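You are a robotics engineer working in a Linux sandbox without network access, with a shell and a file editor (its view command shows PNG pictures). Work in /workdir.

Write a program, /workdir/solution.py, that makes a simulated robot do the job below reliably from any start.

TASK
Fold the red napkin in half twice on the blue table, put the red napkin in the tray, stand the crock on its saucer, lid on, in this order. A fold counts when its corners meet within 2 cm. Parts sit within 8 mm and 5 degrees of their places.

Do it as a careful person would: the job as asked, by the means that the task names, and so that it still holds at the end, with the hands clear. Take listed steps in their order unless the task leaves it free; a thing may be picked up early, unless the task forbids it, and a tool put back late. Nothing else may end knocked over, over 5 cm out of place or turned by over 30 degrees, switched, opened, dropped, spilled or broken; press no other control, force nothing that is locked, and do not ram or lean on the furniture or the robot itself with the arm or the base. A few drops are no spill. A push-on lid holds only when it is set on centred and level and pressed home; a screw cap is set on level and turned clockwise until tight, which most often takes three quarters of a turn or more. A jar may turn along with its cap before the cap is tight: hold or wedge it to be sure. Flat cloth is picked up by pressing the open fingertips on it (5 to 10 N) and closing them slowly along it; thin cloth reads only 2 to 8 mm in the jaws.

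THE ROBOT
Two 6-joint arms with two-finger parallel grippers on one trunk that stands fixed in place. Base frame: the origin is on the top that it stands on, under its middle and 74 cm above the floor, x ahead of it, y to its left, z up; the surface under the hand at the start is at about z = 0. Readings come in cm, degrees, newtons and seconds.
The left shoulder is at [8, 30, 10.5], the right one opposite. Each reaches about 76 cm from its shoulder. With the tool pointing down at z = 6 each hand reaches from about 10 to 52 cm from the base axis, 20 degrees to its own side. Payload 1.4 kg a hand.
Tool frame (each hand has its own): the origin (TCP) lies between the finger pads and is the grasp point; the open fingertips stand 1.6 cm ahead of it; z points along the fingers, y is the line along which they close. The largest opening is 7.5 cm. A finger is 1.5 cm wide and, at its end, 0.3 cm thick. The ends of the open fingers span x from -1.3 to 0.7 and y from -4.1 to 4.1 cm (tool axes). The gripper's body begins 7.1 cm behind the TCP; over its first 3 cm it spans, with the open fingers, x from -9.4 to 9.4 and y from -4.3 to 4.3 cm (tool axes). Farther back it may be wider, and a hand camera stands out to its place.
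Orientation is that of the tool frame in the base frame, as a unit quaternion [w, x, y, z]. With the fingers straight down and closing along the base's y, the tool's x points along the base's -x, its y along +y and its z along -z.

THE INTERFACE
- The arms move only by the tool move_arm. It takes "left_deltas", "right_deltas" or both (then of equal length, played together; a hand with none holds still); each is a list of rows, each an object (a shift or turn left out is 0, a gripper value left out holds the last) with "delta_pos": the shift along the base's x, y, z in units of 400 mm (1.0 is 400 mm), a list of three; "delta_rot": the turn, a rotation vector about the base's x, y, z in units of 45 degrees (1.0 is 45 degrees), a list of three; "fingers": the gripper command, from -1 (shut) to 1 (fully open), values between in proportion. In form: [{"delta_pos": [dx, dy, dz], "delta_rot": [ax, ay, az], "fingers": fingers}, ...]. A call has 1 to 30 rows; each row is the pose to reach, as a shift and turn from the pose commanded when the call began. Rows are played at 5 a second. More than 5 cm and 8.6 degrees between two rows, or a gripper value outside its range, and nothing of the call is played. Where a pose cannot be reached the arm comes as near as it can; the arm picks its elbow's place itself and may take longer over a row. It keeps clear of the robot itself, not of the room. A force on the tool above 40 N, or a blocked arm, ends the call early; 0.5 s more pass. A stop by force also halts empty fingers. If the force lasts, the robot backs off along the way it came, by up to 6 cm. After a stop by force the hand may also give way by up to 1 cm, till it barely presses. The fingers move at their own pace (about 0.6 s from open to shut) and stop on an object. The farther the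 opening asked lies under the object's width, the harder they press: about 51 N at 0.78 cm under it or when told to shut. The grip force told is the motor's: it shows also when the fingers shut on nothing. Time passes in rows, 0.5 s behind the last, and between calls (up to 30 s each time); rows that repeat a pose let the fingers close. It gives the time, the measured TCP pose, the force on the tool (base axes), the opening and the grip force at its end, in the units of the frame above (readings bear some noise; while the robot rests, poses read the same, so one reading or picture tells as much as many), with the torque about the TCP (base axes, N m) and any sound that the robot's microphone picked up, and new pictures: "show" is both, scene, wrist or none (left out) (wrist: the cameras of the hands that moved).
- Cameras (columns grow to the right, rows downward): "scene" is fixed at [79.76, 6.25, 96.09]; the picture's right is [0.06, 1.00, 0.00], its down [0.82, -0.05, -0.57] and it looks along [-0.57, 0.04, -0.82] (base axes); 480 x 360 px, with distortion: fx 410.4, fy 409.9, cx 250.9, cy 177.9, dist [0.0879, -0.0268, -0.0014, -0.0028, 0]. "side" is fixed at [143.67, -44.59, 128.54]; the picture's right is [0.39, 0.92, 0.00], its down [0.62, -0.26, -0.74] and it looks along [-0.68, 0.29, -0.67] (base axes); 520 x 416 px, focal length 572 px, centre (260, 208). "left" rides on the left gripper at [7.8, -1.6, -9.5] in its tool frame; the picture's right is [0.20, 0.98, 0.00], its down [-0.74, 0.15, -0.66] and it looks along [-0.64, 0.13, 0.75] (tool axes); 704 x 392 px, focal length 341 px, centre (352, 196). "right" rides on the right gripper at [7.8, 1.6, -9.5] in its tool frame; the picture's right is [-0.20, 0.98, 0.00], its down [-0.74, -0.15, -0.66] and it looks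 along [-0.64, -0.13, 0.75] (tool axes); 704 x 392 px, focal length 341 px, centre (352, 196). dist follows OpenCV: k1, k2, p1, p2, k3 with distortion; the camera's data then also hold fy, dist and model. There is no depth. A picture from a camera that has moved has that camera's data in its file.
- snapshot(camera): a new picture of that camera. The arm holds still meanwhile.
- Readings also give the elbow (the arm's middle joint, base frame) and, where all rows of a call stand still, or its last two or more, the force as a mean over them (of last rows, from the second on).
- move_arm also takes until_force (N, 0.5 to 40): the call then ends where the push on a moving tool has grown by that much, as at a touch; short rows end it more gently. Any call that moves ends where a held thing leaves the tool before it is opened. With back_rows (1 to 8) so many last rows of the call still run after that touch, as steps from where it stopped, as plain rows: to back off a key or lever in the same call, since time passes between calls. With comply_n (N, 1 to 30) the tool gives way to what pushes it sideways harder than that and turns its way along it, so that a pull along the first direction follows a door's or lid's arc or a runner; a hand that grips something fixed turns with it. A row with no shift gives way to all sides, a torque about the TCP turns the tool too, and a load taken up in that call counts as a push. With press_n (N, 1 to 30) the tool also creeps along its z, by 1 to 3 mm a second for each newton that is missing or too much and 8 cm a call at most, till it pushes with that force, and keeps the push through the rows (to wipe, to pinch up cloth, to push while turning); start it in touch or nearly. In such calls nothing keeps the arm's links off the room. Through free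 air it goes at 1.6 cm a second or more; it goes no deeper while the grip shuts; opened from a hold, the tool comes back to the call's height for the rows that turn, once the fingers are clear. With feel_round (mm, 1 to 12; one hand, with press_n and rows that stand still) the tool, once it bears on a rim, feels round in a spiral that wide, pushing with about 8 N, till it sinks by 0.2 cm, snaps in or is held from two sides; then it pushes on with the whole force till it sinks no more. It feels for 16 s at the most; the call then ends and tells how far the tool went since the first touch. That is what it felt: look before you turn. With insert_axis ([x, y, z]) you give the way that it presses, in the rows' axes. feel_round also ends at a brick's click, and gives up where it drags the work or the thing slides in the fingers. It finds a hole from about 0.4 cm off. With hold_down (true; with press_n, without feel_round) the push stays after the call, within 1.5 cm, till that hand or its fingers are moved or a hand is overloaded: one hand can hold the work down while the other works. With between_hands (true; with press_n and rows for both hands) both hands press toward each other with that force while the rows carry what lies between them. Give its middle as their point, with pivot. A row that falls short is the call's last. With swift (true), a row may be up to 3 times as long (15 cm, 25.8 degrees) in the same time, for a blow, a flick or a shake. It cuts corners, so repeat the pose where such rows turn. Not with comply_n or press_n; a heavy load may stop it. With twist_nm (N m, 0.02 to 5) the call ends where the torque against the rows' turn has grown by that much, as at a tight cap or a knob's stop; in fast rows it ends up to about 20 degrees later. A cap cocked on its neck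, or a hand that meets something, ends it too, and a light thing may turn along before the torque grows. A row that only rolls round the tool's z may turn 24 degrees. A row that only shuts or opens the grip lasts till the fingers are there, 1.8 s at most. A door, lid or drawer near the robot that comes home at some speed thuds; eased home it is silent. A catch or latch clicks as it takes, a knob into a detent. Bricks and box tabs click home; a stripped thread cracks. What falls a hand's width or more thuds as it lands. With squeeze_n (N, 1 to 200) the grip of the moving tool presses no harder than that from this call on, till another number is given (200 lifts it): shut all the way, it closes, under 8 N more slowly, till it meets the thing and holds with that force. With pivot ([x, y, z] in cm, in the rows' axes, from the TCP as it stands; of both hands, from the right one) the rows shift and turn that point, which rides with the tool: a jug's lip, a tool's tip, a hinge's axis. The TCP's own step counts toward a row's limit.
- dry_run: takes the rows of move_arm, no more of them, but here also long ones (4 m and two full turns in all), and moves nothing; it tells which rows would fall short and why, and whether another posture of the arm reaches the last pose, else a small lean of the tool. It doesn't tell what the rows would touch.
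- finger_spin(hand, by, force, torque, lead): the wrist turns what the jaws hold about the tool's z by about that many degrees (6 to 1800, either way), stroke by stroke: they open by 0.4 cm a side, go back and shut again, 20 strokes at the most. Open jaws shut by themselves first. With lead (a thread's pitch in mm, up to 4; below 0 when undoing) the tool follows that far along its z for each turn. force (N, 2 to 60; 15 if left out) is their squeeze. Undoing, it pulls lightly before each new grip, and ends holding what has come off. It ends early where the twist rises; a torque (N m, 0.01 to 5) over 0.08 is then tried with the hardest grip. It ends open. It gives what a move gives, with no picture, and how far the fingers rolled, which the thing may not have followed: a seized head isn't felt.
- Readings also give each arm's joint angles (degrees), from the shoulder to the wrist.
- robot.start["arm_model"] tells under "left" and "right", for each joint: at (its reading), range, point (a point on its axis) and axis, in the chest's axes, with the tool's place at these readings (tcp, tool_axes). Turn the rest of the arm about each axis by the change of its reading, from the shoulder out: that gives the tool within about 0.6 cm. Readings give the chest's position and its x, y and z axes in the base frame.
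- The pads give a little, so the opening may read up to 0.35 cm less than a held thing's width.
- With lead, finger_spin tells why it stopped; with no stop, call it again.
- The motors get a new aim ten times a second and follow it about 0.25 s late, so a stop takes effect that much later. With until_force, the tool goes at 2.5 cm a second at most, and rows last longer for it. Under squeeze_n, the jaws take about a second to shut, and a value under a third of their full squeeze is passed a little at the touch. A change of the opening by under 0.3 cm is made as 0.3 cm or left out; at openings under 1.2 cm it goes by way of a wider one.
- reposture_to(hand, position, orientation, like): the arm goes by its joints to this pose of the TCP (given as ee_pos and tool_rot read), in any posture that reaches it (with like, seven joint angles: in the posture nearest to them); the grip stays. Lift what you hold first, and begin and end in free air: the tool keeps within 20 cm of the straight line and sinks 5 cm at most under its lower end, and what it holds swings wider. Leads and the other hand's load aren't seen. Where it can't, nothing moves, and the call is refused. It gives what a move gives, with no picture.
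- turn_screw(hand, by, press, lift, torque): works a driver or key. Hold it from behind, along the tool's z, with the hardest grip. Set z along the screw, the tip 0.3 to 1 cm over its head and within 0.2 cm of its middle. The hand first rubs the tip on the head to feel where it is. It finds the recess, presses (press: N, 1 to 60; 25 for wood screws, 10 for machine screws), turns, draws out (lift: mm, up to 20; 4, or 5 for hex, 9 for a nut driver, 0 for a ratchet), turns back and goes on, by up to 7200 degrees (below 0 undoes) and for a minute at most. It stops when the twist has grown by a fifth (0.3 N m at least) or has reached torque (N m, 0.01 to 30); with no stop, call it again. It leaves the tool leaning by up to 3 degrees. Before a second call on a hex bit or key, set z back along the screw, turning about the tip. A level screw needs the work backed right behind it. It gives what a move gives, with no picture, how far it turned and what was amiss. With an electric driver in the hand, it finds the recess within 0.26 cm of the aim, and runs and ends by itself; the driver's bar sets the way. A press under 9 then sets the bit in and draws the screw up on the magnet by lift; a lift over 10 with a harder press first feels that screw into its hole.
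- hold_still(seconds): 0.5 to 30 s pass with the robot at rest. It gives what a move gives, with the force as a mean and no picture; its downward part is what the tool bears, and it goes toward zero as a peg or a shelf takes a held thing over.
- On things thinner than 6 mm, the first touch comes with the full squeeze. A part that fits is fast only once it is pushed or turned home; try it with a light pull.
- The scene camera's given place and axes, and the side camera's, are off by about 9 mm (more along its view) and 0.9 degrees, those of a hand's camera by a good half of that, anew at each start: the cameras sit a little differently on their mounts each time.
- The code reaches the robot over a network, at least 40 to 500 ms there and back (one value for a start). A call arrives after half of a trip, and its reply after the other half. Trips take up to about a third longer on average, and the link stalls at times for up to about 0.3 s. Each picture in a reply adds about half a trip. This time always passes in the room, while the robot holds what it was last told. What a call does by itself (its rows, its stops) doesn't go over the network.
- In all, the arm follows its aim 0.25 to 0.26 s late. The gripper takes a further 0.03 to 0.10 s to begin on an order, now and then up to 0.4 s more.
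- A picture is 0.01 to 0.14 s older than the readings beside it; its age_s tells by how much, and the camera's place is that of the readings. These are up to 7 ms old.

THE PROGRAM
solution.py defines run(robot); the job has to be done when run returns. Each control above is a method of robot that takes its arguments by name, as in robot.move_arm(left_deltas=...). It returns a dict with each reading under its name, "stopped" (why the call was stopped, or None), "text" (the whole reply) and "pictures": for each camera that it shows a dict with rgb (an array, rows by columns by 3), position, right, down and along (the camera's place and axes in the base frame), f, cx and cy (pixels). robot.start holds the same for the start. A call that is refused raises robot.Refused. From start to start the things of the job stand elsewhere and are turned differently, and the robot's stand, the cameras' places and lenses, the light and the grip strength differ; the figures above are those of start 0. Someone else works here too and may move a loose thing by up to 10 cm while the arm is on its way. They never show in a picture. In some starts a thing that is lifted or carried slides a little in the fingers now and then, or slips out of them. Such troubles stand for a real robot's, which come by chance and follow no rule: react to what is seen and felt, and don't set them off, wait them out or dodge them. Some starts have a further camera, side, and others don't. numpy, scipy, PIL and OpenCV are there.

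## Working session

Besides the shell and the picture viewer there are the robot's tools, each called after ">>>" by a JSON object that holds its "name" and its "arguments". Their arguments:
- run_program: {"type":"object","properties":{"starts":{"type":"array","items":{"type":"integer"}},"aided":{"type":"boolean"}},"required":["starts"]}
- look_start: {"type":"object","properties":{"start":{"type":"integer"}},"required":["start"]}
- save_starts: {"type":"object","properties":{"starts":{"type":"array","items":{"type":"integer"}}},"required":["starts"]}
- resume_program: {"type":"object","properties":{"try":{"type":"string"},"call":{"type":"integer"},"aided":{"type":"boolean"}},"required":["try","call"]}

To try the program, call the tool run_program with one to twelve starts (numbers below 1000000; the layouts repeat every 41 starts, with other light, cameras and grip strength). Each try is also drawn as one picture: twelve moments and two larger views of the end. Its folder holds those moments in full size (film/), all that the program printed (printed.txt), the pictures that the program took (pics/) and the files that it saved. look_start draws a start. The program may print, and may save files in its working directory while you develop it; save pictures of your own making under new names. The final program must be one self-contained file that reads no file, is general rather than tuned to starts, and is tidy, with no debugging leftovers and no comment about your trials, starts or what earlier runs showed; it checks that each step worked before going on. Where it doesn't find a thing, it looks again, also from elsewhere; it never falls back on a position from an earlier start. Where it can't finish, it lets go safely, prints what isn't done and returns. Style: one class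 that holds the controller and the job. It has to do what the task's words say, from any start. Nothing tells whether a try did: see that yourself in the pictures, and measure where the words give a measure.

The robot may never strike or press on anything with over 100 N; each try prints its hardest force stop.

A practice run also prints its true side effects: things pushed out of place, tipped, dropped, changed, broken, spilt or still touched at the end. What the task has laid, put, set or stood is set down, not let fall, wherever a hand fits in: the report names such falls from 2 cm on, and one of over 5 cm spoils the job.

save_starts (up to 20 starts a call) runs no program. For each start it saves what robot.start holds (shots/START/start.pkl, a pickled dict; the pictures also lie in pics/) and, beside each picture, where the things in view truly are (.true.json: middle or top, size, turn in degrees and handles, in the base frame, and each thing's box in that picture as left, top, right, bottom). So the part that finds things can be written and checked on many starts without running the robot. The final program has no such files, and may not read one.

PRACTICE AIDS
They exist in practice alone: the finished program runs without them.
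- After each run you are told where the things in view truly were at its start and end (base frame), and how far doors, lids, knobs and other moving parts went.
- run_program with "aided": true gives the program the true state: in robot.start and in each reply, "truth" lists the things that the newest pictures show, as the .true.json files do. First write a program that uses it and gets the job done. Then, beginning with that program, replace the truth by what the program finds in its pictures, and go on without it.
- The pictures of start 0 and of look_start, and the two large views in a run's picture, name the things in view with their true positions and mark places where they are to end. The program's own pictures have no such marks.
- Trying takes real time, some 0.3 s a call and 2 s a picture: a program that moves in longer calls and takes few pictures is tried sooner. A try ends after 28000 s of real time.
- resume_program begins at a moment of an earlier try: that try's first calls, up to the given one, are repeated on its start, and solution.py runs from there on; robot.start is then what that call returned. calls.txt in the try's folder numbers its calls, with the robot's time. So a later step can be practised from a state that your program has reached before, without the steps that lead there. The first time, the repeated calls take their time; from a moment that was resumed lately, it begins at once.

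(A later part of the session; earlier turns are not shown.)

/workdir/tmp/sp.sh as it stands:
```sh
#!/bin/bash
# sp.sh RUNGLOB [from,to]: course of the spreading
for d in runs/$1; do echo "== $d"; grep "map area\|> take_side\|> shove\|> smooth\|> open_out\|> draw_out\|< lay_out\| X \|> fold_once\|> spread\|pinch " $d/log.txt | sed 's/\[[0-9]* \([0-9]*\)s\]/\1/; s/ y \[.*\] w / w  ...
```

```bash
cd /workdir; for d in runs/060_* runs/061_* runs/069_*; do grep "P quartered\|P tray\|> fold_again\|> to_tray" $d/log.txt | sed 's/\[[0-9]* \([0-9]*\)s\] */\1 /; s/> \([a-z_]*\).*/\1/; s/P quartered /q /; s/P tray /t /; s/A z/Az/' | tr -s ' ' | sed 's/\[ /[/g' | awk -v s=${d##*start} '{k=$2 $3; if (k==pk && k=="qmapped") {last=$0} else { if (last) print "   "last; last=""; if ($2=="fold_again") print s; else if ($2!="to_tray") print "   "$0}; pk=k} END{if(last) print "   "last}'; done
```

```text
1846
   560 q unstroked 1.8 [-0.1 0.1 0. ] [-1.6 -0.7 0.4] [-0.6 -0.5 1.3] Az 0.1 top 2.4
   572 q unstroked 1.8 [-0.1 0.2 0. ] [-1.6 -0.7 0.2] [-0.4 -1. 0.7] Az 0.1 top 2.1
   588 q mapped 1.8 [-0.1 0.1 0. ] [-1.6 -0.7 0.2] [-0.5 -1.1 0.7] Az 0.1 top 2.1
   619 q mapped 1.5 [-0.2 0.2 0. ] [-1.3 -0.3 0.2] [-0. -0.4 1. ] Az 0.1 top 2.1
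1849
   381 q unstroked 9.1 [0.4 -0.3 0. ] [-3.2 0.3 0.7] [4.2 4.3 3.9] Az 0.1 top 4.0
   392 q unstroked 3.8 [0.4 -0.3 0. ] [-3.1 0.3 1.1] [-2. 1. 1.8] Az 0.1 top 1.9
   407 q mapped 3.7 [0.4 -0.3 0. ] [-3.2 -0.1 0.3] [-2.4 0.1 0.9] Az 0.1 top 1.9
   407 q unstroked 3.7 [0.4 -0.3 0. ] [-3.2 -0.1 0.3] [-2.4 0.1 0.9] Az 0.1 top 1.9
   427 q mapped 3.7 [0.4 -0.3 0. ] [-3.2 -0.2 0.2] [-2.4 -0.1 0.8] Az 0.1 top 1.9
   506 q mapped 6.7 [0.2 -0.2 0. ] [-0.6 0.1 2.5] [5.6 -0.9 0.3] Az 0.1 top 3.3
   506 q unstroked 6.7 [0.2 -0.2 0. ] [-0.6 0.1 2.5] [5.6 -0.9 0.3] Az 0.1 top 3.3
   523 q mapped 7.5 [0.2 -0.2 0. ] [-2. -0.5 0.8] [5.5 -0.8 0.2] Az 0.1 top 3.4
1855
1868
   338 q unstroked 3.5 [0. -0.3 0.1] [-2.9 1.3 1.3] [-0.5 2.3 0.2] Az 0.1 top 3.7
   350 q unstroked 3.0 [0. -0.2 0. ] [-2.7 0.1 1.3] [-0.4 1.2 0.2] Az 0.1 top 3.2
   364 q mapped 3.1 [0.1 -0.3 0. ] [-2.7 -0.1 1.2] [-0.7 0.8 0.3] Az 0.1 top 3.3
   468 q mapped 5.3 [0. -0.6 0.3] [1.4 -2.6 1.3] [4.7 -1.7 1.6] Az 0.1 top 3.2
1871
   362 q unstroked 1.7 [-0.7 0.2 0. ] [-1.3 0.2 1.1] [-0.5 -0.3 0.8] Az 0.1 top 1.8
   371 q unstroked 1.7 [-0.6 0.2 0. ] [-1.2 0.2 1.2] [-0.5 -0.4 0.9] Az 0.1 top 1.7
   382 q mapped 1.7 [-0.7 0.3 0. ] [-1.4 0.2 0.9] [-0.7 -0.4 0.8] Az 0.1 top 1.7
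   401 t pinched 1.7 [-0.6 0.3 0. ] [-1.3 0.3 1. ] [-0.7 -0.4 0.8] Az 0.1 top 4.2
   425 t mapped 1.7 [-0.5 0.3 0. ] [-1.2 0.4 1.1] [-0.7 -0. 1. ] Az 0.7 top 3.4
   430 t mapped 1.7 [-0.5 0.3 0. ] [-1.2 0.4 1.1] [-0.7 -0. 1. ] Az 0.7 top 3.4
1874
   511 q unstroked 2.3 [0.3 -0.3 0.1] [-1. 0.8 1.6] [0.6 0.7 1.8] Az 0.1 top 2.3
   522 q unstroked 2.2 [0.4 -0.3 0. ] [-1. 0.7 1.4] [0.3 0.5 1.5] Az 0.1 top 2.0
   541 q mapped 2.2 [0.4 -0.3 0. ] [-1. 0.7 1.4] [0.2 0.4 1.5] Az 0.1 top 2.0
   570 q mapped 3.4 [0.3 -0.2 0. ] [-2.1 2.1 1. ] [-1.2 0.7 1.5] Az 0.1 top 2.1
   598 t pinched 3.3 [0.3 -0.2 0. ] [-2.2 1.7 0.9] [-1.4 0.4 1.2] Az 0.1 top 3.9
   620 t mapped 3.3 [0.3 0.1 0.1] [-2.2 2.2 0.8] [-1.3 0.7 1.1] Az 0.7 top 3.3
   630 t mapped 3.3 [0.3 0.1 0.1] [-2.2 2.2 0.8] [-1.3 0.7 1.1] Az 0.7 top 3.3
1878
   397 q unstroked 8.5 [-0.2 0.5 0.2] [6.2 3.1 1.7] [5. 4. 5.7] Az 0.1 top 5.8
   409 q unstroked 5.4 [-0.2 0.5 0.1] [3.5 2.8 2.1] [1.9 2.9 4.1] Az 0.1 top 4.2
   423 q mapped 4.2 [-0. 0.5 0. ] [3. 1. 1.7] [2. 3. 2.2] Az 0.1 top 3.0
   423 q unstroked 4.2 [-0. 0.5 0. ] [3. 1. 1.7] [2. 3. 2.2] Az 0.1 top 3.0
   436 q mapped 4.6 [-0.2 0.6 0. ] [-1.1 4.3 1.3] [0.8 3. 2.2] Az 0.1 top 2.9
   436 q unstroked 4.6 [-0.2 0.6 0. ] [-1.1 4.3 1.3] [0.8 3. 2.2] Az 0.1 top 2.9
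   439 q mapped 4.6 [-0.1 0.6 0. ] [-0.4 4.4 1.3] [1.2 2.8 2.2] Az 0.1 top 2.9
1878
   740 q unstroked 3.1 [0.2 0.3 0.1] [1.3 -1. 0.4] [2.3 0.3 2.1] Az 0.1 top 2.2
   750 q unstroked 3.1 [0.1 0.3 0.1] [1.3 -1. 0.4] [2.3 0.3 2. ] Az 0.1 top 2.1
   768 q mapped 2.5 [0.1 0.3 0.1] [1.2 -1. 0.3] [1.7 -0.2 1.8] Az 0.1 top 2.0
   787 t pinched 2.7 [0.2 0.4 0.1] [1.4 -0.8 0.7] [2. 0.1 1.8] Az 0.1 top 3.3
   803 t mapped 2.7 [0.3 0.5 0.1] [1.5 -0.1 0.4] [2.1 0.5 1.6] Az 0.7 top 3.9
1906
   577 q unstroked 4.2 [-0.8 1. 0.1] [-0.3 1.2 0.2] [0.4 3.6 2.1] Az 0.1 top 2.7
   586 q unstroked 2.9 [-0.8 1. 0. ] [0. 0.3 0.1] [-0.3 2.8 0.8] Az 0.1 top 2.9
   597 q mapped 2.5 [-0.8 1. 0.1] [0.1 0.2 0.1] [-0.3 2.4 0.7] Az 0.1 top 2.9
   621 t pinched 2.2 [-1. 1. 0.1] [0.4 -0. 0. ] [-0.1 2. 0.6] Az 0.1 top 5.1
   646 t mapped 2.2 [-1.1 0.6 0.2] [0.7 -0.6 0. ] [0.1 1.1 0.6] Az 0.7 top 4.5
1912
   797 q unstroked 14.0 [-0.4 0.9 1. ] [1. -1. 0.] [9.5 10.2 0.3] Az 0.1 top 2.5
   804 q unstroked 15.1 [-0.4 1. 1. ] [1. -0.9 0. ] [10.3 11.1 0.4] Az 0.1 top 2.1
   818 q mapped 15.2 [-0.3 1. 1. ] [0.9 -1.1 0. ] [11.1 10.3 0.4] Az 0.1 top 2.1
   836 t pinched 14.6 [-0.4 1. 1. ] [1.2 -0.9 0. ] [10.6 9.2 4. ] Az 0.1 top 4.5
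   850 t mapped 16.1 [-0.9 2.2 1. ] [0.9 1. 0.2] [11. 11.4 2.6] Az 0.7 top 3.6
   862 t mapped 16.1 [-0.8 2.3 1. ] [0.9 0.9 0.1] [11.4 11.2 2.1] Az 0.7 top 3.3
   872 t mapped 16.0 [-0.7 2.3 1. ] [0.9 0.8 0.3] [11.4 11.1 1.9] Az 0.7 top 3.1
1915
   366 q unstroked 1.3 [-0.7 0.2 0. ] [-0.8 -0.2 1. ] [-0.4 -0.3 1.1] Az 0.1 top 2.1
   374 q unstroked 1.3 [-0.7 0.2 0. ] [-0.9 -0.3 0.9] [-0.5 -0.3 1. ] Az 0.1 top 2.0
   388 q mapped 1.2 [-0.7 0.3 0. ] [-0.9 -0.3 0.6] [-0.6 -0.4 0.9] Az 0.1 top 2.1
   406 t mapped 1.2 [-0.7 0.2 0. ] [-0.8 -0.3 0.6] [-0.5 -0.5 0.9] Az 0.1 top 1.5
   424 t pinched 1.1 [-0.7 0.2 0. ] [-0.6 -0.4 0.6] [-0.2 -0.5 0.8] Az 0.1 top 4.5
   439 t mapped 1.5 [-0.4 0.3 0. ] [0.1 -0.1 0.7] [0.7 -0.4 0.9] Az 0.7 top 3.5
1918
   865 q unstroked 23.3 [1.1 -0.4 0.2] [0.8 -0.3 1.3] [23. 3.3 0.5] Az 0.1 top 3.1
   873 q unstroked 23.1 [1. -0.1 0.2] [0.8 -0. 1.4] [22.8 3.3 1. ] Az 0.1 top 3.1
   887 q mapped 23.0 [0.6 -0.7 0.3] [0.6 -0.5 1.6] [22.7 3.4 0.7] Az 0.1 top 3.0
1927
   513 q unstroked 2.3 [-0.2 0.1 0. ] [0.2 0.3 0.2] [0.6 1.6 1.5] Az 0.1 top 2.0
   525 q unstroked 2.3 [-0.2 0.1 0. ] [0.2 0.3 0.1] [0.6 1.6 1.5] Az 0.1 top 1.9
   540 q mapped 2.1 [-0.1 0.1 0. ] [0.2 0.3 0.1] [0.7 1.4 1.4] Az 0.1 top 1.8
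   564 t pinched 2.3 [-0.1 0.1 0. ] [0.3 0.3 0.1] [1. 1.3 1.6] Az 0.1 top 4.3
   581 t mapped 2.3 [0. 0.2 0.1] [0.7 0.5 0.2] [1.2 1.5 1.2] Az 0.7 top 3.2
1939
   540 q unstroked 2.3 [-0.4 0.3 0. ] [0.9 -0.5 0.5] [0.9 -0.2 1.8] Az 0.1 top 1.9
   553 q unstroked 2.0 [-0.4 0.2 0. ] [0.9 -0.6 0.4] [0.6 0. 1.7] Az 0.1 top 1.8
   563 q mapped 2.0 [-0.4 0.2 0. ] [0.9 -0.6 0.4] [0.6 -0. 1.7] Az 0.1 top 1.8
   563 q unstroked 2.0 [-0.4 0.2 0. ] [0.9 -0.6 0.4] [0.6 -0. 1.7] Az 0.1 top 1.8
   570 q mapped 2.0 [-0.4 0.2 0. ] [0.9 -0.6 0.4] [0.6 -0. 1.7] Az 0.1 top 1.8
   594 t pinched 2.5 [-0.4 0.2 0. ] [1. -0.6 0.8] [1. -0.3 2. ] Az 0.1 top 4.6
   613 t mapped 2.7 [-0. 0.2 0. ] [1.8 -0.5 0.3] [2.1 -0.3 1.6] Az 0.7 top 3.4
   630 t mapped 2.5 [-0.1 0.2 0. ] [1.7 -0.4 0.2] [2. -0.3 1.4] Az 0.7 top 3.0
1940
   744 q unstroked 4.1 [-0.7 1.1 0. ] [1.7 -0.4 0. ] [2.3 -1.2 1.7] Az 0.1 top 1.9
   756 q unstroked 3.8 [-0.7 1. 0. ] [1.8 -1.9 0. ] [2.1 -1.5 0.8] Az 0.1 top 1.7
   768 q mapped 4.0 [-0.6 1.1 0. ] [1.7 -2.2 0. ] [2. -1.7 0.5] Az 0.1 top 1.7
   768 q unstroked 4.0 [-0.6 1.1 0. ] [1.7 -2.2 0. ] [2. -1.7 0.5] Az 0.1 top 1.7
   788 q mapped 4.0 [-0.5 1.2 0. ] [1.7 -2.2 0. ] [2. -1.7 0.4] Az 0.1 top 1.7
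   788 q unstroked 4.0 [-0.5 1.2 0. ] [1.7 -2.2 0. ] [2. -1.7 0.4] Az 0.1 top 1.7
   804 q mapped 4.0 [-0.6 1.1 0. ] [1.7 -2.2 0. ] [2. -1.8 0.4] Az 0.1 top 1.7
1951
   343 q unstroked 1.2 [0.1 -0.1 0.1] [0.9 -0.6 0.2] [1.1 -0.2 0.3] Az 0.2 top 2.5
   352 q unstroked 1.3 [0.1 -0.1 0. ] [1. -0.6 0.1] [1.2 -0.5 0.2] Az 0.1 top 1.7
   364 q mapped 1.5 [-0. -0.1 0.1] [1.1 -0.7 0.1] [1.3 -0.7 0.2] Az 0.1 top 1.7
   381 t pinched 2.0 [0. 0. 0.1] [1.2 -0.5 0.2] [1.9 -0.5 0.3] Az 0.1 top 4.8
   405 t mapped 2.3 [-0.1 0.3 0.1] [1.4 -0.2 0.2] [2.1 -0.4 0.3] Az 0.7 top 3.2
   422 t mapped 2.2 [-0.1 0.2 0.1] [1.4 -0.2 0.2] [2. -0.4 0.3] Az 0.7 top 2.9
   438 t mapped 2.3 [-0.1 0.3 0.1] [1.4 -0.2 0.2] [2.1 -0.4 0.2] Az 0.7 top 2.7
```

```bash
cd /workdir; cat dev/p4_base.py
```

```text
# ---------------------------------------------------------------- controller and job

class Unfinished(Exception):
    """A step of the job could not be done."""


REST = {"left": vec(20, -15, 65, 80, 0, 0), "right": vec(-20, -15, 65, 80, 0, 0)}
SWEEP = [vec(az, -10, 65, 82, 28 * way, 105 * way) for az, way in ((-10, -1), (30, 1), (70, -1), (-30, 1), (20, 0), (85, 1))]
HOME = joints("left", vec(39, 30, 11), DOWN)  # the posture at which the tool's place reads true
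SPREAD = np.r_[0.4, 0.4, 0.4, 2.3, 1.3, 2.2, np.full(3, 0.38), np.full(3, 0.35), np.full(3, 0.17)]


class Job:
    def __init__(self, robot):
        self.robot = robot
        self.state = robot.start
        self.errors = {h: np.zeros(15) for h in HANDS}
        self.errors.update(scene=np.zeros(6), side=np.zeros(6))
        self.aim = {h: self.reading(h) for h in HANDS}
        self.jaws = {h: 7.5 for h in HANDS}
        self.adrift = set()  # hands whose aim is known only roughly, since a row fell short
        self.holding = set()  # hands that have pinched the napkin and not let it go
        self.places = {}
        self.disturbed = False  # whether a thing has been moved since room for the napkin was chosen
        self.loose = None  # where the open corners of the folded napkin lie
        self.lenience = 0.0  # by how much the checks of the folds have been eased
        self.lookouts = {}
        self.blues = {}  # of each camera, the bluest colour in each of its pictures

    # ------------------------------------------------------------ moving

    def reading(self, hand):
        return vec(*self.state[hand + "_ee_pos"]), from_quat(self.state[hand + "_tool_rot"])

    def angles(self, hand):
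        return joints(hand, *self.reading(hand))

    def pose(self, hand):
        return self.true(hand, self.angles(hand))

    def shift(self, hand, e):
        return forward(hand, HOME)[0] - forward(hand, HOME + e[:6])[0] + e[12:]

    def true(self, hand, q, errors=None):
        """Where the tool truly is at these readings; the errors are of joints, camera mount and tool."""
        e = self.errors[hand] if errors is None else errors
        p, R = forward(hand, q + e[:6])
        return p + self.shift(hand, e), R

    def width(self, hand):
        return self.state[hand + "_width"]

    def posture(self, hand, p, R):
        """Joint readings that truly put the tool at p, turned as nearly to R as the arm reaches; or None."""
        offsets = self.errors[hand][:6]
        p = p - self.shift(hand, self.errors[hand])
        axis = np.cross(vec(*(p[:2] - BASE[hand]), 0), UP)
        for extra in sorted(np.arange(-70, 125, 1.5), key=abs):
            leaning = turn(axis, extra) @ R
            q = joints(hand, p, leaning)
            for _ in range(3):
                if abs(q[5]) > 113:
                    leaning = turn(leaning[:, 2], math.copysign(112, q[5]) - q[5]) @ leaning
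                    q = joints(hand, p, leaning)
            if slack(q - offsets) > 0 and unhindered(hand, q):
                return q - offsets
        return None

    def command(self, hand, p, R):
        q = self.posture(hand, p, R)
        if q is None:
            raise Unfinished("a place is out of reach")
        return q

    def exactly(self, hand, p, R, margin=1.0):
        """The arm's balls if it reaches this very pose, else None."""
        q = joints(hand, p - self.shift(hand, self.errors[hand]), R)
        if slack(q - self.errors[hand][:6]) > margin and unhindered(hand, q):
            return body(hand, q)
        return None

    def leeway(self, poses):
        """The least shift along x that brings all of these (hand, place, turn) into reach."""
        for x in sorted(np.arange(-15, 15.1, 1.5), key=lambda x: abs(x - 0.1)):
            if all(self.posture(hand, p + (x, 0, 0), R) is not None for hand, p, R in poses):
                return vec(x, 0, 0)
        raise Unfinished("a place is out of reach")

    def within_reach(self, hand, p, R):
        """This pose of an empty hand, shifted along x as far as need be, or else with the tool upright."""
        try:
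            return p + self.leeway([(hand, p, R)]), R
        except Unfinished:
            R = tool(heading(p[:2] - BASE[hand]))
            return p + self.leeway([(hand, p, R)]), R

    def play(self, tracks, jaws=None, rest=0, **options):
        """Send each hand through its joint angles, a row each; jaws gives openings in cm, one or one a row."""
        count = max(len(t) for t in tracks.values()) + rest
        for first in range(0, count, 30):
            rows, aim, widths = {}, {}, {}
            for hand, track in tracks.items():
                p0, R0 = self.aim[hand]
                opening = np.broadcast_to((jaws or {}).get(hand, self.jaws[hand]), count)
                rows[hand + "_deltas"] = []
                for k in range(first, min(count, first + 30)):
                    p, R = aim[hand] = forward(hand, track[min(k, len(track) - 1)])
                    widths[hand] = float(opening[k])
                    rows[hand + "_deltas"].append({"delta_pos": ((p - p0) / 40).tolist(),
                                                   "delta_rot": (rotvec(R @ R0.T) / 45).tolist(),
                                                   "fingers": min(1.0, widths[hand] / 3.75 - 1)})
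            try:
                self.state = self.robot.move_arm(**rows, **options)
            except self.robot.Refused as refusal:
                raise Unfinished(f"a move was refused ({refusal})") from refusal
            self.aim.update(aim)
            self.jaws.update(widths)
            if self.state["stopped"] or "out of reach" in self.state["text"]:
                for hand in tracks:
                    if self.state["stopped"] or "short by 0.0 cm" not in self.state["text"]:
                        self.aim[hand] = self.reading(hand)
                    else:
                        self.aim[hand] = self.aim[hand][0], self.reading(hand)[1]
                if not self.state["stopped"]:
                    self.adrift.update(tracks)
                return False
        return True

    def thin(self, routes, step):
        """Rows along finely sampled joint routes, none longer than step cm or the matching turn."""
        def resampled(route, marks, way):
            return np.array([np.interp(marks, way, joint) for joint in np.transpose(route)]).T
        routes = {h: resampled(r, np.arange(2 * len(r) - 1) / 2, range(len(r))) for h, r in routes.items()}
        lengths = []
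        for hand, route in routes.items():
            poses = [forward(hand, q) for q in route]
            lengths.append([max(np.linalg.norm(b[0] - a[0]) / step,
                                np.linalg.norm(rotvec(b[1] @ a[1].T)) / max(7.5, 1.65 * step))
                            for a, b in zip(poses, poses[1:])])
        way = np.r_[0, np.cumsum(np.max(lengths, axis=0) + 1e-6)]
        marks = np.linspace(0, way[-1], math.ceil(way[-1]) + 1)[1:]
        return {h: resampled(r, marks, way) for h, r in routes.items()}

    def aimed(self, hand):
        return joints(hand, *self.aim[hand])

    def route(self, hand, goal):
        """Joint angles on the way to these, with the hand kept up."""
        route = np.linspace(self.aimed(hand), goal, 21)
        floor = min(forward(hand, route[0])[0][2], forward(hand, goal)[0][2], 14)
        for q in route[1:-1]:
            while forward(hand, q)[0][2] < floor and q[1] > -30:
                q[1] -= 1
        return route

    def swing(self, goals, jaws=None, step=8.0, **options):
        """Go by the joints to these angles, with empty hands; by way of their rest if the arms would come close."""
        left, right = (self.route(h, goals.get(h, self.aimed(h)))[2:-2:2] for h in HANDS)
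        idle = [h for h in HANDS if h not in self.holding]
        if idle and min(gap(body("left", a), body("right", b)) for a, b in zip(left, right)) < APART - 1:
            self.play(self.thin({h: self.route(h, REST[h]) for h in idle}, step), swift=True)
        return self.play(self.thin({h: self.route(h, q) for h, q in goals.items()}, step), jaws, swift=step > 4.6, **options)

    def rest(self, *hands):
        """Take empty hands out of the way."""
        if any(np.abs(self.aimed(h) - REST[h]).max() > 0.1 for h in hands):
            self.swing({h: REST[h] for h in hands})
        for hand in self.adrift.intersection(hands):
            p, R = self.aim[hand] = forward(hand, REST[hand])
            self.state = self.robot.reposture_to(hand=hand, position=p.tolist(), orientation=to_quat(R),
                                                 like=self.state[hand + "_joint angles"])
            self.adrift.remove(hand)

    def glide(self, ways, jaws=None, step=4.0, **options):
        """Take each hand in straight lines through its list of true poses."""
        routes = {}
        for hand, way in ways.items():
            way = [self.true(hand, self.aimed(hand))] + list(way)
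            route = [self.aimed(hand)]
            for (p0, R0), (p1, R1) in zip(way, way[1:]):
                spin = rotvec(R1 @ R0.T)
                for s in np.linspace(0, 1, 9)[1:]:
                    R = Rotation.from_rotvec(spin * s, degrees=True).as_matrix() @ R0
                    q = self.posture(hand, p0 + (p1 - p0) * s, R)
                    route.append(route[-1] if q is None else q)
            routes[hand] = route
        return self.play(self.thin(routes, step), jaws, **options)

    def settle(self, goals, within=0.15, tries=3):
        """Take out what the soft joints lag behind these true poses."""
        for _ in range(tries):
            tracks = {}
            for hand, (p, R) in goals.items():
                q = self.posture(hand, p, R)
                if q is not None and np.linalg.norm(self.pose(hand)[0] - p) > within:
                    tracks[hand] = [self.aimed(hand) + np.clip(q - self.angles(hand), -2, 2)]
                    tracks[hand][0][3] = min(tracks[hand][0][3], 87.0)
            if not tracks or not self.play(tracks):
                break

    def hold(self, jaws, rows=1, **options):
        return self.play({h: [self.aimed(h)] * rows for h in jaws}, jaws, **options)

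    # ------------------------------------------------------------ seeing

    def placed(self, view, errors=None):
        """The view with its camera where it truly was."""
        e = self.errors[view["name"]] if errors is None else errors
        if view["name"] in HANDS:
            p, R = self.true(view["name"], view["q"], e)
            at, axes = self.mount(view["name"], e)
            return dict(view, at=p + R @ at, axes=axes @ R.T)
        spin = Rotation.from_rotvec(e[3:], degrees=True).as_matrix()
        return dict(view, at=view["given"][0] + e[:3], axes=view["given"][1] @ spin.T)

    def mount(self, hand, errors=None):
        e = self.errors[hand] if errors is None else errors
        return CAMERA_AT[hand] + e[6:9], CAMERA_AXES[hand] @ Rotation.from_rotvec(e[9:12], degrees=True).as_matrix().T

    def view(self, name, picture):
        rgb = np.asarray(picture["rgb"])
        smooth = cv2.GaussianBlur(rgb.astype(np.float32), (0, 0), 0.8)
        view = {"name": name, "rgb": rgb, "f": picture["f"], "fy": picture.get("fy", picture["f"]),
                "cx": picture["cx"], "cy": picture["cy"], "dist": picture.get("dist"),
                "given": (vec(*picture["position"]), np.array([picture["right"], picture["down"], picture["along"]])),
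                "colours": log_colours(rgb), "warm": smooth[..., 0] - smooth[..., 2], "free": np.ones(rgb.shape[:2], np.uint8)}
        self.blues.setdefault(name, []).append(bluest(view["colours"]))
        self.paint(view)
        if name in HANDS:
            view["q"], view["width"] = self.angles(name), self.width(name)
            view["free"] = unhidden(*self.mount(name), view["width"], 7 if self.errors[name].any() else 20)
        return self.placed(view)

    def paint(self, view):
        """Tell the materials in a picture by comparison with the table, the bluest thing in its camera's first pictures."""
        seen, known = bluest(view["colours"]), max(self.blues[view["name"]][:5], key=blueness)
        view["tints"] = view["colours"] - (seen if abs(blueness(seen - known)) < 0.1 else known)
        view["is"] = materials(view["tints"])

    def look(self, name):
        return self.view(name, self.robot.snapshot(camera=name)["pictures"][name])

    def lookout_table(self, hand):
        """Random postures at base angle 0 from which the hand camera looks downward."""
        if hand not in self.lookouts:
            rng = np.random.default_rng(0)
            rows = []
            for q in rng.uniform([0, -28, 32, 55, -55, -112], [0, 65, 125, 82, 55, 112], (4000, 6)):
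                p, R = forward(hand, q)
                at, axes = p + R @ CAMERA_AT[hand], CAMERA_AXES[hand] @ R.T
                if p[2] > 13 and at[2] > 17 and axes[2, 2] < -0.45 and p[0] > 16:
                    rows.append((q, at - vec(*BASE[hand], 0), axes, p[2]))
            self.lookouts[hand] = [np.array(column) for column in zip(*rows)]
        return self.lookouts[hand]

    def lookout(self, hand, points, width, unlike=(), other=None, above=13):
        """Joint angles from which the hand camera shows these points best."""
        qs, at, axes, height = self.lookout_table(hand)
        free = unhidden(*self.mount(hand), width, 18)
        free[:14], free[-14:], free[:, :14], free[:, -14:] = 0, 0, 0, 0
        local = points[::1 + len(points) // 24] - vec(*BASE[hand], 0)
        ranked = []
        for az in np.clip(heading(local.mean(0)) + np.arange(-30, 31, 10), -95, 95):
            sight = (local @ turn(UP, az))[None] - at[:, None]
            d = sight @ axes.transpose(0, 2, 1)
            uv = (vec(352, 196) + 340.7 * d[..., :2] / np.maximum(d[..., 2:], 0.5)).astype(int)
            seen = free[np.clip(uv[..., 1], 0, 391), np.clip(uv[..., 0], 0, 703)]
            far = np.linalg.norm(sight, axis=2)
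            merit = (seen * np.minimum(1, 30 / far) * (sight[..., 2] / far) ** 2).mean(1) * seen.mean(1) ** 2
            q = qs + vec(az, 0, 0, 0, 0, 0)
            score = merit * np.exp(-np.abs(q - self.aimed(hand)).max(1) / 400) * (height > above)
            for used in unlike:
                score = score * step_up(np.abs(q - used).max(1), 0, 110)
            order = np.argsort(-score)
            ranked += [(score[i], q[i]) for i in np.r_[order[:40], order[40:600:8]]]
        others = body(OTHER[hand], self.aimed(OTHER[hand]) if other is None else other)
        for score, q in sorted(ranked, key=lambda r: -r[0]):
            way = np.linspace(q, self.aimed(hand), 7)[:5]
            if all(gap(body(hand, on_way), others) > APART + 1 and unhindered(hand, on_way) for on_way in way):
                return q - self.errors[hand][:6]
        return REST[hand]

    # ------------------------------------------------------------ finding the things, and the arms' errors

    def visit(self, goals, width=7.5):
        """Pictures from the hand cameras at these joint angles."""
        self.swing(goals, {h: width for h in goals}, step=9.0, rest=1)
        return [self.look(h) for h in goals]

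    def find_things(self, views):
        taken = []
        for name, room in (("tray", 15), ("saucer", 8), ("lid", 7), ("crock", 7), ("napkin", 0)):
            self.places[name] = spot(views, name, taken)
            if self.places[name] is not None:
                taken.append((self.places[name], room))
        return len(taken) == 5

    def survey(self):
        """Find every thing, and fit the errors of joints and cameras to the things' outlines."""
        views = [self.view(n, p) for n, p in self.state["pictures"].items()]
        self.glide({h: [(self.pose(h)[0] + 5 * UP, turn(self.pose(h)[1][:, 1], -15) @ self.pose(h)[1])] for h in HANDS})
        for k, posture in enumerate(SWEEP):
            views += self.visit({h: posture * MIRROR[h] for h in HANDS})
            if k in (1, 2):
                views += [self.look(n) for n in ("scene", "side") if n in self.robot.start["pictures"]]
            for view in views if k else ():
                self.paint(view)
            if k and self.find_things(views):
                break
        else:
            raise Unfinished("not found: " + ", ".join(n for n, p in self.places.items() if p is None))
        self.calibrate(views, (30, 14, 7))
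        used = {h: [v["q"] for v in views if v["name"] == h] for h in HANDS}
        for k in range(4):
            goals = {}
            for hand in HANDS:
                near = sorted(STUFF, key=lambda n: np.linalg.norm(self.places[n][:2] - BASE[hand]))
                near = [n for n in near if np.linalg.norm(self.places[n][:2] - BASE[hand]) < 48] or near[:1]
                name = near[k % len(near)]
                goals[hand] = self.lookout(hand, outline(name, self.places[name])[::4], 7.5, used[hand][1:],
                                           goals.get(OTHER[hand], REST[OTHER[hand]]))
                used[hand].append(goals[hand])
            views += self.visit(goals)
        self.calibrate(views, (14, 7, 4))
        known = [ring(p, 5) for p in (np.zeros(2), *BASE.values())] + [outline(n, self.places[n]) for n in STUFF]
        self.inside = table_top([self.placed(v) for v in views], np.vstack(known)[:, :2])

    def spotted(self, views, name):
        """A thing's rough place in these pictures, away from the other things; or None."""
        others = [n for n in STUFF if n != name and name != "napkin"]
        return spot(views, name, [(self.places[n], 15 if n == "tray" else 4) for n in others])

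    def search(self, name):
        """Look round the table for a thing whose place is not known any more."""
        self.rest(*HANDS)
        views = [self.look("scene")]
        for posture in SWEEP:
            views += self.visit({h: posture * MIRROR[h] for h in HANDS}, 0.0)
            found = self.spotted(views, name)
            if found is not None:
                self.places[name] = found
                return
        raise Unfinished(f"the {name} is not to be seen")

    def watch(self, view, names=STUFF):
        """Follow the rigid things that a picture of the scene shows away from their places; which they are."""
        moved = []
        for name in names:
            found = measure([view], name, self.places[name])
            rough = self.spotted([view], name) if found is None else None
            found = found if rough is None else measure([view], name, rough)
            if found is not None and 1.5 < np.linalg.norm((found - self.places[name])[:2]) < 13:
                self.places[name] = found
                moved.append(name)
        self.disturbed |= bool(moved)
        return moved

    def calibrate(self, views, reaches):
        """Least squares over the errors of arms and cameras and the places of the rigid things."""
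        names = list(self.errors) + list(STUFF)
        value = lambda n: self.errors[n] if n in self.errors else self.places[n]
        ends = np.cumsum([len(value(n)) for n in names])
        part = {n: np.arange(end - len(value(n)), end) for n, end in zip(names, ends)}
        x = np.concatenate([value(n) for n in names])
        mean, spread = x.copy(), np.full(len(x), 3.0)
        for n in self.errors:
            mean[part[n]], spread[part[n]] = 0, SPREAD if n in HANDS else 0.6
        spread[[part[n][2] for n in RIMS]] = 0.01
        tips = {(h, side): [] for h in HANDS for side in (-1, 1)}
        for view in views:
            if view["name"] in HANDS and view["width"] > 7.3:
                for side, uv in view.setdefault("tips", fingertips(view)).items():
                    tips[view["name"], side].append(uv)

        def tip_misfit(hand, side, uv):
            def misfit(x):
                at, axes = self.mount(hand, x[part[hand]])
                return (project(dict(HAND_LENS, at=at, axes=axes), tip_point(side, 7.5))[0] - uv) / 1.2
            return misfit, part[hand][6:12], 99.0, 1.0

        def rim_misfit(view, reach):
            now = self.placed(view, x[part[view["name"]]])
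            seen = {n: rim_edges(now, n, x[part[n]], reach if view["name"] in HANDS else reach / 2) for n in STUFF}
            seen = {n: s for n, s in seen.items() if len(s[0]) > 7}

            def misfit(x):
                now = self.placed(view, x[part[view["name"]]])
                return np.concatenate([((project(now, outline(n, x[part[n]])[k])[0] - uv) * normal).sum(1)
                                       for n, (k, uv, normal) in seen.items()])
            count = sum(len(s[0]) for s in seen.values())
            noise = 1.5 if view["name"] in HANDS else 0.7
            return misfit, np.concatenate([part[n] for n in [view["name"], *seen]]), reach / 3, \
                min(1, 10 / count) / noise ** 2 if count else 0

        for reach in reaches:
            terms = [tip_misfit(h, side, np.median(uv, axis=0)) for (h, side), uv in tips.items() if uv]
            terms += [t for t in (rim_misfit(v, reach) for v in views) if t[3]]
            slopes = [np.transpose([(f(x + 0.01 * (np.arange(len(x)) == i)) - f(x)) * 100 for i in used])
                      for f, used, _, _ in terms]
            for _ in range(6):
                H, g = np.diag(spread ** -2), (x - mean) / spread ** 2
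                for (f, used, scale, weight), J in zip(terms, slopes):
                    r = f(x)
                    w = weight / (1 + (r / scale) ** 2)
                    H[np.ix_(used, used)] += J.T @ (J * w[:, None])
                    g[used] += J.T @ (w * r)
                x = x - np.linalg.solve(H, g)
        for n in names:
            value(n)[:] = x[part[n]]
```

```bash
cd /workdir; for s in 1933 1936 1946; do grep "zone" runs/069_start$s/log.txt; tmp/sp.sh "069_start$s" | cut -c1-210; done
```

```text
[21 24s] zone [31.  30.5  0. ] -5.0 left ('lid',)
== runs/069_start1933
 | spread
74 A 184 s [14.6 17.0 17.1 12.5] b [1.9 0.8 1.9 1.6] r 3.8 | draw_out shape184 | Pl 27,44 0.1 c1 at 2.5
109 A 717 s [16.3 46.7 27.5 35.4] b [0.1 7.9 1.5 0.2] r 6.1 | Pr 25,19 0.2 c3 at 4.6 | open_out | LAY 37.9
150 A 429 s [17.2 33.0 22.8 24.2] b [8.3 1.9 1.1 4.6] r 6.1 | Pl 34,28 0.0 c0 at 3.1
179 A 455 s [16.8 34.1 23.9 31.9] b [7.8 1.6 1.3 10.5] r 6.9 | Pl 34,27 0.1 c0 at 1.4 | LAY 25.8
226 A 540 s [21.6 32.7 22.1 28.7] b [0.5 4.5 0.6 0.5] r 10.0 | Pl 35,44 0.2 c1 at 4.1 | LAY 35.5
270 A 515 s [12.5 33.3 28.6 29.7] b [0.8 4.8 1.9 1.0] r 9.8 | Pl 33,32 0.1 c2 at 3.2
296 A 543 s [13.7 36.4 29.0 28.9] b [0.6 5.9 4.5 0.8] r 6.7 | Pl 31,33 0.1 c0 at 4.6 | LAY 28.7
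339 A 423 s [16.3 32.8 17.2 30.8] b [1.9 1.9 6.5 0.8] r 7.7
358 A 485 s [15.1 33.7 16.2 32.8] b [0.8 1.6 1.6 2.6] r 2.6 | draw_out shape485 | Pl 29,46 0.1 c1 at 3.1
392 A 588 s [9.0 57.6 25.5 44.3] b [0.0 7.2 12.0 2.1] r 5.0 | Pr 29,17 0.1 c3 at 4.9 | open_out | LAY 40.2
429 A 598 s [29.3 36. 17.9 42.5] b [14.7 0.2 7.9 3.1] r 7.4 | Pl 37,34 0.0 c2 at 1.5
445 A 612 s [26.8 25.6 23.4 46.1] b [11.0 0.4 2.4 7.6] r 6.3 | Pl 37,33 0.1 c2 at 1.1 | LAY 30.2
485 A 566 s [18.6 31.3 20.5 30.6] b [0.2 0.8 1.2 1.2] r 6.2 | Pl 35,32 0.1 c0 at 13.5 | LAY 31.5
520 A 345 s [16.6 20.3 20.9 19.6] b [1.5 2.6 1.5 0.6] r 1.8
531 A 388 s [31.0 19.6 24.3 21.0] b [2.1 11.0 1.4 0.7] r 7.5 | draw_out shape388 | Pl 24,46 0.0 c1 at 4.8
556 A 375 s [20.1 27.6 21.5 21.8] b [0.7 7.3 1.3 2.9] r 5.6 | Pl 19,17 0.2 c3 at 2.2
585 A 659 s [14.2 47.2 17.1 48.7] b [3.0 2.6 5.1 1.5] r 3.0 | Pr 35,19 0.2 c1 at 3.9 | open_out | LAY 38.0
626 A 512 s [26.2 21.5 26.4 25.2] b [1.3 1.0 8.8 1.0] r 6.1 | Pl 34,30 0.0 c0 at 5.2
653 A 527 s [28.4 18.0 28.4 27.5] b [2.8 2.9 7.1 2.8] r 5.3 | Pl 33,26 0.1 c0 at 2.0 | LAY 25.0
701 A 425 s [22.9 26.1 15.8 34.7] b [7.7 1.1 5.0 1.8] r 8.4 | Pl 29,43 0.1 c3 at 5.8 | LAY 35.1
745 A 408 s [16.2 25.9 16.9 31.2] b [5.8 0.2 0.4 1.5] r 4.3 | Pl 27,36 0.1 c0 at 1.5 | LAY 28.2
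788 A 444 s [25.7 28.9 16.9 31.6] b [3.2 0.8 2.5 1.8] r 8.6
803 A 592 s [24.1 32.7 14.8 30.1] b [1.0 2. 0.6 0.8] r 1.0 | TS | Pr 24,11 0.1 c2 at 1.3 | Pl 36,37 0.1 c3 at 2.3 | LAY 28.5
856 A 678 s [26.6 28.4 20.0 31.1] b [1.7 0.4 0.6 1.4] r 1.1 | TS | Pr 31,14 0.2 c1 at 0.4 | Pl 42,39 0.1 c0 at 0.5 | LAY 28.0
[21 27s] zone [37.5  0.   0. ] 0.0 left ()
== runs/069_start1936
 | spread
31 A 177 s [15.9 14.9 13.5 11.5] b [2.1 0.3 1.7 0.3] r 1.4 | draw_out shape177 | Pl 21,10 0.0 c2 at 3.3
49 A 176 s [13.5 14.4 17.2 10.7] b [0.9 0.3 2.0 3.2] r 2.0 | Pl 22,10 0.3 c2 at 1.2
78 A 168 s [8.3 20.8 13.4 20.9] b [0.4 4.7 3.6 1.2] r 4.2 | Pr 37,-2 0.2 c1 at 3.0 | open_out | LAY 27.4
124 A 354 s [12.5 32.2 16.8 31.9] b [0.8 2.4 4.8 8.0] r 5.2
134 A 384 s [12.1 30.4 17.1 30.5] b [0.1 1.9 1.0 6.6] r 4.6 | draw_out shape384 | Pl 29,13 0.0 c3 at 1.7
154 A 139 s [10.8 23.4 3.7 19.8] b [1.0 1.8 0.5 2.2] r 1.4 | Pl 31,-5 0.3 c0 at 10.2
181 A 372 s [14.5 33.3 17.4 39.5] b [0.5 4.3 0.9 11.6] r 6.4 | Pr 39,-0 0.2 c1 at 3.7 | open_out | LAY 30.7
231 A 331 s [16.5 27.5 21.1 28.3] b [7.4 2.0 1.1 6.6] r 5.8
250 A 330 s [12.3 35.0 21.9 29.2] b [3.7 3.3 2.1 11.3] r 8.1 | draw_out shape330 | Pl 23,-18 0.0 c2 at 6.0
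271 A 313 s [21.9 28.1 15.7 24.9] b [1.0 1.6 8.4 1.1] r 7.3 | Pl 22,11 0.3 c0 at 2.9
305 A 344 s [2.4 41.8 18.7 39.8] b [0.3 0.9 11.8 1.2] r 6.5 | Pr 40,-4 0.1 c2 at 4.9 | open_out | LAY 27.5
347 A 359 s [16.2 36.4 23.9 19.0] b [3.1 0.7 7.0 8.5] r 7.1
361 A 350 s [17.4 31.7 17.3 24.1] b [4.7 0.7 2.4 6.3] r 7.0 | draw_out shape350 | Pl 20,13 0.1 c0 at 1.9
400 A 406 s [18.3 36.4 15.5 47.1] b [11.6 0.5 9.2 0.7] r 7.8 | Pr 34,-7 0.2 c2 at 4.4 | open_out | LAY 32.8
444 A 290 s [8.7 31.0 15.6 35.3] b [0.7 3.2 0.5 7.9] r 5.5
459 A 317 s [8.8 36. 14.7 34.4] b [1.1 1.2 1.8 6.7] r 5.5 | draw_out shape317 | Pl 22,-19 0.0 c2 at 3.2
480 A 294 s [8.1 36.5 16.9 30.9] b [0.6 4.1 2.4 7.3] r 6.0 | Pl 25,13 0.3 c0 at 2.7
511 A 345 s [7.4 31.1 24.2 42.9] b [0.2 0.3 0.6 17.8] r 7.2 | Pr 29,-4 0.2 c2 at 4.6 | open_out | LAY 30.9
557 A 310 s [8.2 32.8 15.9 32.7] b [0.9 3.2 2.0 7.8] r 5.6
574 A 322 s [7.7 38.4 17.1 31.4] b [0.1 4.3 1.3 8.5] r 6.4 | draw_out shape322 | Pl 22,-18 0.1 c2 at 1.8
613 A 407 s [1.5 52.5 22.9 40.2] b [1.7 0.6 11.6 0.2] r 3.8 | Pr 39,-10 0.2 c0 at 0.6 | open_out | LAY 36.9
643 A 310 s [21.0 13.5 21.2 22.8] b [1.7 0.0 3.5 5.9] r 3.8 | Pl 37,-1 0.1 c1 at 1.2 | LAY 26.4
687 A 362 s [21.2 32.6 7.2 32.3] b [4.0 1.4 0.8 4.4] r 3.6
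705 A 362 s [22.1 30.2 6.6 27.3] b [0.4 3.5 0.4 1.5] r 2.6 | draw_out shape362 | Pl 35,7 0.1 c2 at 0.8
725 A 261 s [12.3 25.4 10.4 30.2] b [1.3 1.5 1.5 2.3] r 3.7 | Pl 20,-16 0.1 c3 at 2.1
752 A 335 s [6.2 43.2 16.8 49.9] b [3.6 0.9 0.4 12.5] r 5.4 | Pr 30,-12 0.1 c2 at 4.7 | open_out | LAY 37.5
783 A 359 s [10.2 31.6 19.4 25.6] b [4.6 0.4 3.2 1.2] r 4.1 | Pl 40,-4 0.1 c1 at 2.1 | LAY 23.1
814 A 459 s [22.0 23.0 19.2 23.0] b [0.9 1.2 1.7 0.1] r 4.6 | Pl 41,10 0.1 c0 at 0.3 | LAY 38.2
846 A 426 s [30.1 18.9 25.2 20.4] b [2.3 1.5 7.6 0.9] r 6.9 | Pl 39,-0 0.1 c3 at 1.3 | LAY 28.7
877 A 323 s [21.9 22.8 11.9 24.4] b [1.3 2.4 5.2 0.3] r 4.1
893 A 362 s [21.1 28.8 13.4 26.8] b [1. 2.3 7.4 0.8] r 6.3 | draw_out shape362
[21 27s] zone [31.5 16.5  0. ] 0.0 left ()
== runs/069_start1946
 | spread
34 A 256 s [25.3 17. 20.7 11.5] b [2.1 6.4 1.0 0.2] r 3.8 | draw_out shape256 | Pl 13,-0 0.0 c3 at 1.8
55 A 246 s [24.9 18.5 19.1 12.1] b [1.1 8.2 0.9 3.0] r 4.5 | Pl 22,16 0.2 c0 at 2.9
81 A 224 s [15.2 23.8 11.5 28.8] b [8.4 1.9 4.0 0.5] r 6.2 | Pr 32,22 0.1 c2 at 5.8 | open_out | LAY 19.2
135 A 267 s [14.6 26.0 12.2 21.0] b [1.8 2.9 1.4 0.7] r 2.7
151 A 262 s [12.2 27.4 11.0 26.7] b [5.4 0.3 2.2 0.1] r 3.3 | draw_out shape262 | Pl 22,6 0.1 c3 at 0.3
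186 A 512 s [16.5 42.1 16.5 34.5] b [0.7 2.3 0.4 8.7] r 5.5 | Pr 20,6 0.1 c1 at 4.8 | open_out | LAY 39.1
221 A 553 s [28.9 28.6 28.6 30.4] b [1.0 15.4 2.9 0.2] r 11.2 | Pl 34,10 0.1 c2 at 1.7 | LAY 22.6
265 A 558 s [24.8 26.7 18.6 28.5] b [0.6 2.2 0.2 0.9] r 2.4
281 A 565 s [20.3 28.4 20.7 27.8] b [0.4 0.8 2.9 0.1] r 1.9 | TS | Pr 34,1 0.2 c0 at 1.5 | Pl 40,25 0.1 c3 at 1.5 | LAY 26.6
326 A 828 s [29.3 28.0 31.2 28.3] b [0.4 2.0 0.1 0.8] r 1.5 | Pr 43,3 0.1 c1 at 6.1 | Pl 23,29 0.1 c3 at 2.1
355 A 725 s [31.8 37.6 30.9 26.8] b [1.2 2.0 17.1 1.6] r 9.5 | Pl 44,30 0.1 c2 at 2.2 | open_out | LAY 23.8
399 A 292 s [17.2 21.7 10.1 30.1] b [5.0 0.2 1.7 2.2] r 2.9
412 A 333 s [13.0 27.4 10.3 33.0] b [5.5 0.0 0.6 1.6] r 2.8 | draw_out shape333 | Pl 19,-0 0.1 c0 at 1.9
446 A 387 s [17.5 40.5 12.0 38.2] b [11.6 0.3 3.8 2.9] r 7.1 | Pr 33,5 0.1 c2 at 5.1 | open_out | LAY 39.2
478 A 448 s [28.5 40.4 13.8 31.3] b [14.4 0.3 3.0 2.] r 8.5 | Pl 31,15 0.1 c1 at 1.3 | LAY 24.7
518 A 481 s [17.1 26.8 23.1 26.8] b [0.8 0.1 4.8 1.6] r 5.6 | Pl 31,30 0.1 c1 at 4.4
534 A 519 s [15.3 32.1 23.8 27.1] b [0.1 1.1 5.3 2.1] r 4.4 | Pl 31,31 0.1 c0 at 3.1 | LAY 39.2
568 A 502 s [26.9 45.6 11.6 42.3] b [14.0 3.4 0.9 8.6] r 8.9 | Pl 34,16 0.1 c3 at 1.9 | LAY 28.8
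612 A 356 s [17.0 25.6 14.3 32.1] b [0.7 3.0 0.3 3.8] r 5.4
628 A 389 s [16.9 30.2 13.1 30.9] b [0.7 0.6 4.6 4.0] r 3.4 | draw_out shape389 | Pl 19,1 0.1 c2 at 1.2
660 A 391 s [12.2 38.6 16.7 33.6] b [3.3 1.0 0.9 8.7] r 5.8 | Pr 24,7 0.1 c0 at 6.4 | open_out | LAY 34.8
692 A 494 s [21.9 38.4 18.8 28.5] b [6.2 0.8 1.2 7.8] r 5.8 | Pl 35,17 0.1 c1 at 0.8 | LAY 28.5
741 A 223 s [14.1 30.3 15.9 23.6] b [0.9 2.0 0.7 10.0] r 7.0
754 A 215 s [11.9 27.2 11.4 26.9] b [0.4 2.1 4.1 1.4] r 5.1 | draw_out shape215 | Pl 21,0 0.1 c0 at 4.4
784 A 425 s [8.1 36.7 19.8 27.8] b [0.0 1.8 2.9 1.5] r 2.1 | Pr 19,10 0.1 c2 at 6.2 | open_out | LAY 37.1
816 A 455 s [22.7 42.9 15.3 45.2] b [16.6 1.5 0.4 10.5] r 9.2 | Pl 33,14 0.1 c1 at 1.5 | LAY 25.9
863 A 391 s [18.6 29.3 11.3 29.5] b [0.6 1.2 4.7 2.1] r 4.2
874 A 409 s [17.1 23.1 16.3 27.8] b [0.7 0.6 2.5 1.2] r 1.6 | draw_out shape409 | Pl 22,0 0.1 c2 at 1.0
901 A 352 s [16.0 35.4 17.3 31.4] b [1.2 12.7 1.4 4.5] r 7.4
```

```bash
cd /workdir; cat tmp/sh.py; rm -f tmp/m.png; timeout 200 python3 tmp/sh.py 8 200 069_1936:70-900
```

```text
# sh.py COLS PX RUN:a-b ... : maps in the course of a run (x up, y left), true corners and pinches
exec(open('/workdir/tmp/rep.py').read())
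import re
cols,px=int(sys.argv[1]),int(sys.argv[2]); ims=[]
for a in sys.argv[3:]:
    run,rng=a.split(':'); run=glob.glob(f'/workdir/runs/{run[:3]}_start{run[4:]}')[0].split('/')[-1]; lo,hi=map(int,rng.split('-'))
    L=open(f'/workdir/runs/{run}/log.txt').read().split('\n'); when={}; pin=[]
    for l in L:
        m=re.match(r'\[(\d+) (\d+)s\]',l)
        if m: when[int(m[1])]=int(m[2])
        m=re.match(r'\[(\d+) (\d+)s\] *pinch (\w)\w* \[(.*?), (.*?)\]',l)
        if m: pin.append((int(m[1]),m[3],vec(float(m[4]),float(m[5]))))
    T=trace(run); S=[t for t in T if t[0]=='shape']; Z=[t for t in T if t[0]=='zone'][0][2]; pl=[t for t in T if t[0]=='view'][-1][6]
    for n,t in enumerate(S):
        if not lo<=when.get(t[1],0)<=hi: continue
        sh=Shape(*t[2]); span=56; c=Z['middle'][:2]; N=int(span/CELL); im=np.full((N,N,3),(40,70,120),np.uint8)
        xy=c+span/2-np.indices((N,N)).transpose(1,2,0)*CELL
        im[ndimage.map_coordinates(Z['inside'],np.moveaxis((xy-MAP_ORIGIN)/MAP_STEP,-1,0),order=1,mode='nearest')<0]=(20,20,20)
        for k in STUFF: im[distance_to(k,pl[k],xy)<0]=(130,130,100)
        ij=np.round((c+span/2-sh.cells)/CELL+.01).astype(int); ok=((ij>=0)&(ij<N)).all(1); l_,h_=np.percentile(sh.red,[3,97]); g=np.clip((h_-sh.red[ok])/(h_-l_),0,1)*150+60
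        im[tuple(ij[ok].T)]=np.c_[np.full(len(g),240),g,g]
        im=cv2.resize(im,(px,px),interpolation=cv2.INTER_AREA if px<N else cv2.INTER_LINEAR); P=lambda p:tuple(int(x) for x in ((c+span/2-np.array(p[:2]))/span*px)[::-1])
        for i,cc in enumerate(t[3]['own_corners'] if t[3] else []): cv2.circle(im,P(cc),3,(0,255,0) if cc[2]<0.25 else (255,255,0),-1); cv2.putText(im,str(i),tuple(np.add(P(cc),(3,-3)).tolist()),0,.45,(0,255,255),1)
        nxt=S[n+1][1] if n+1<len(S) else 1e9
        for call,h,p in pin:
            if t[1]<call<=nxt: cv2.circle(im,P(p),7,(255,255,255),1)
        cv2.putText(im,f"{run[9:]}:{when.get(t[1])}",(2,12),0,.42,(255,255,255),1); ims.append(im)
montage(ims,cols)
```

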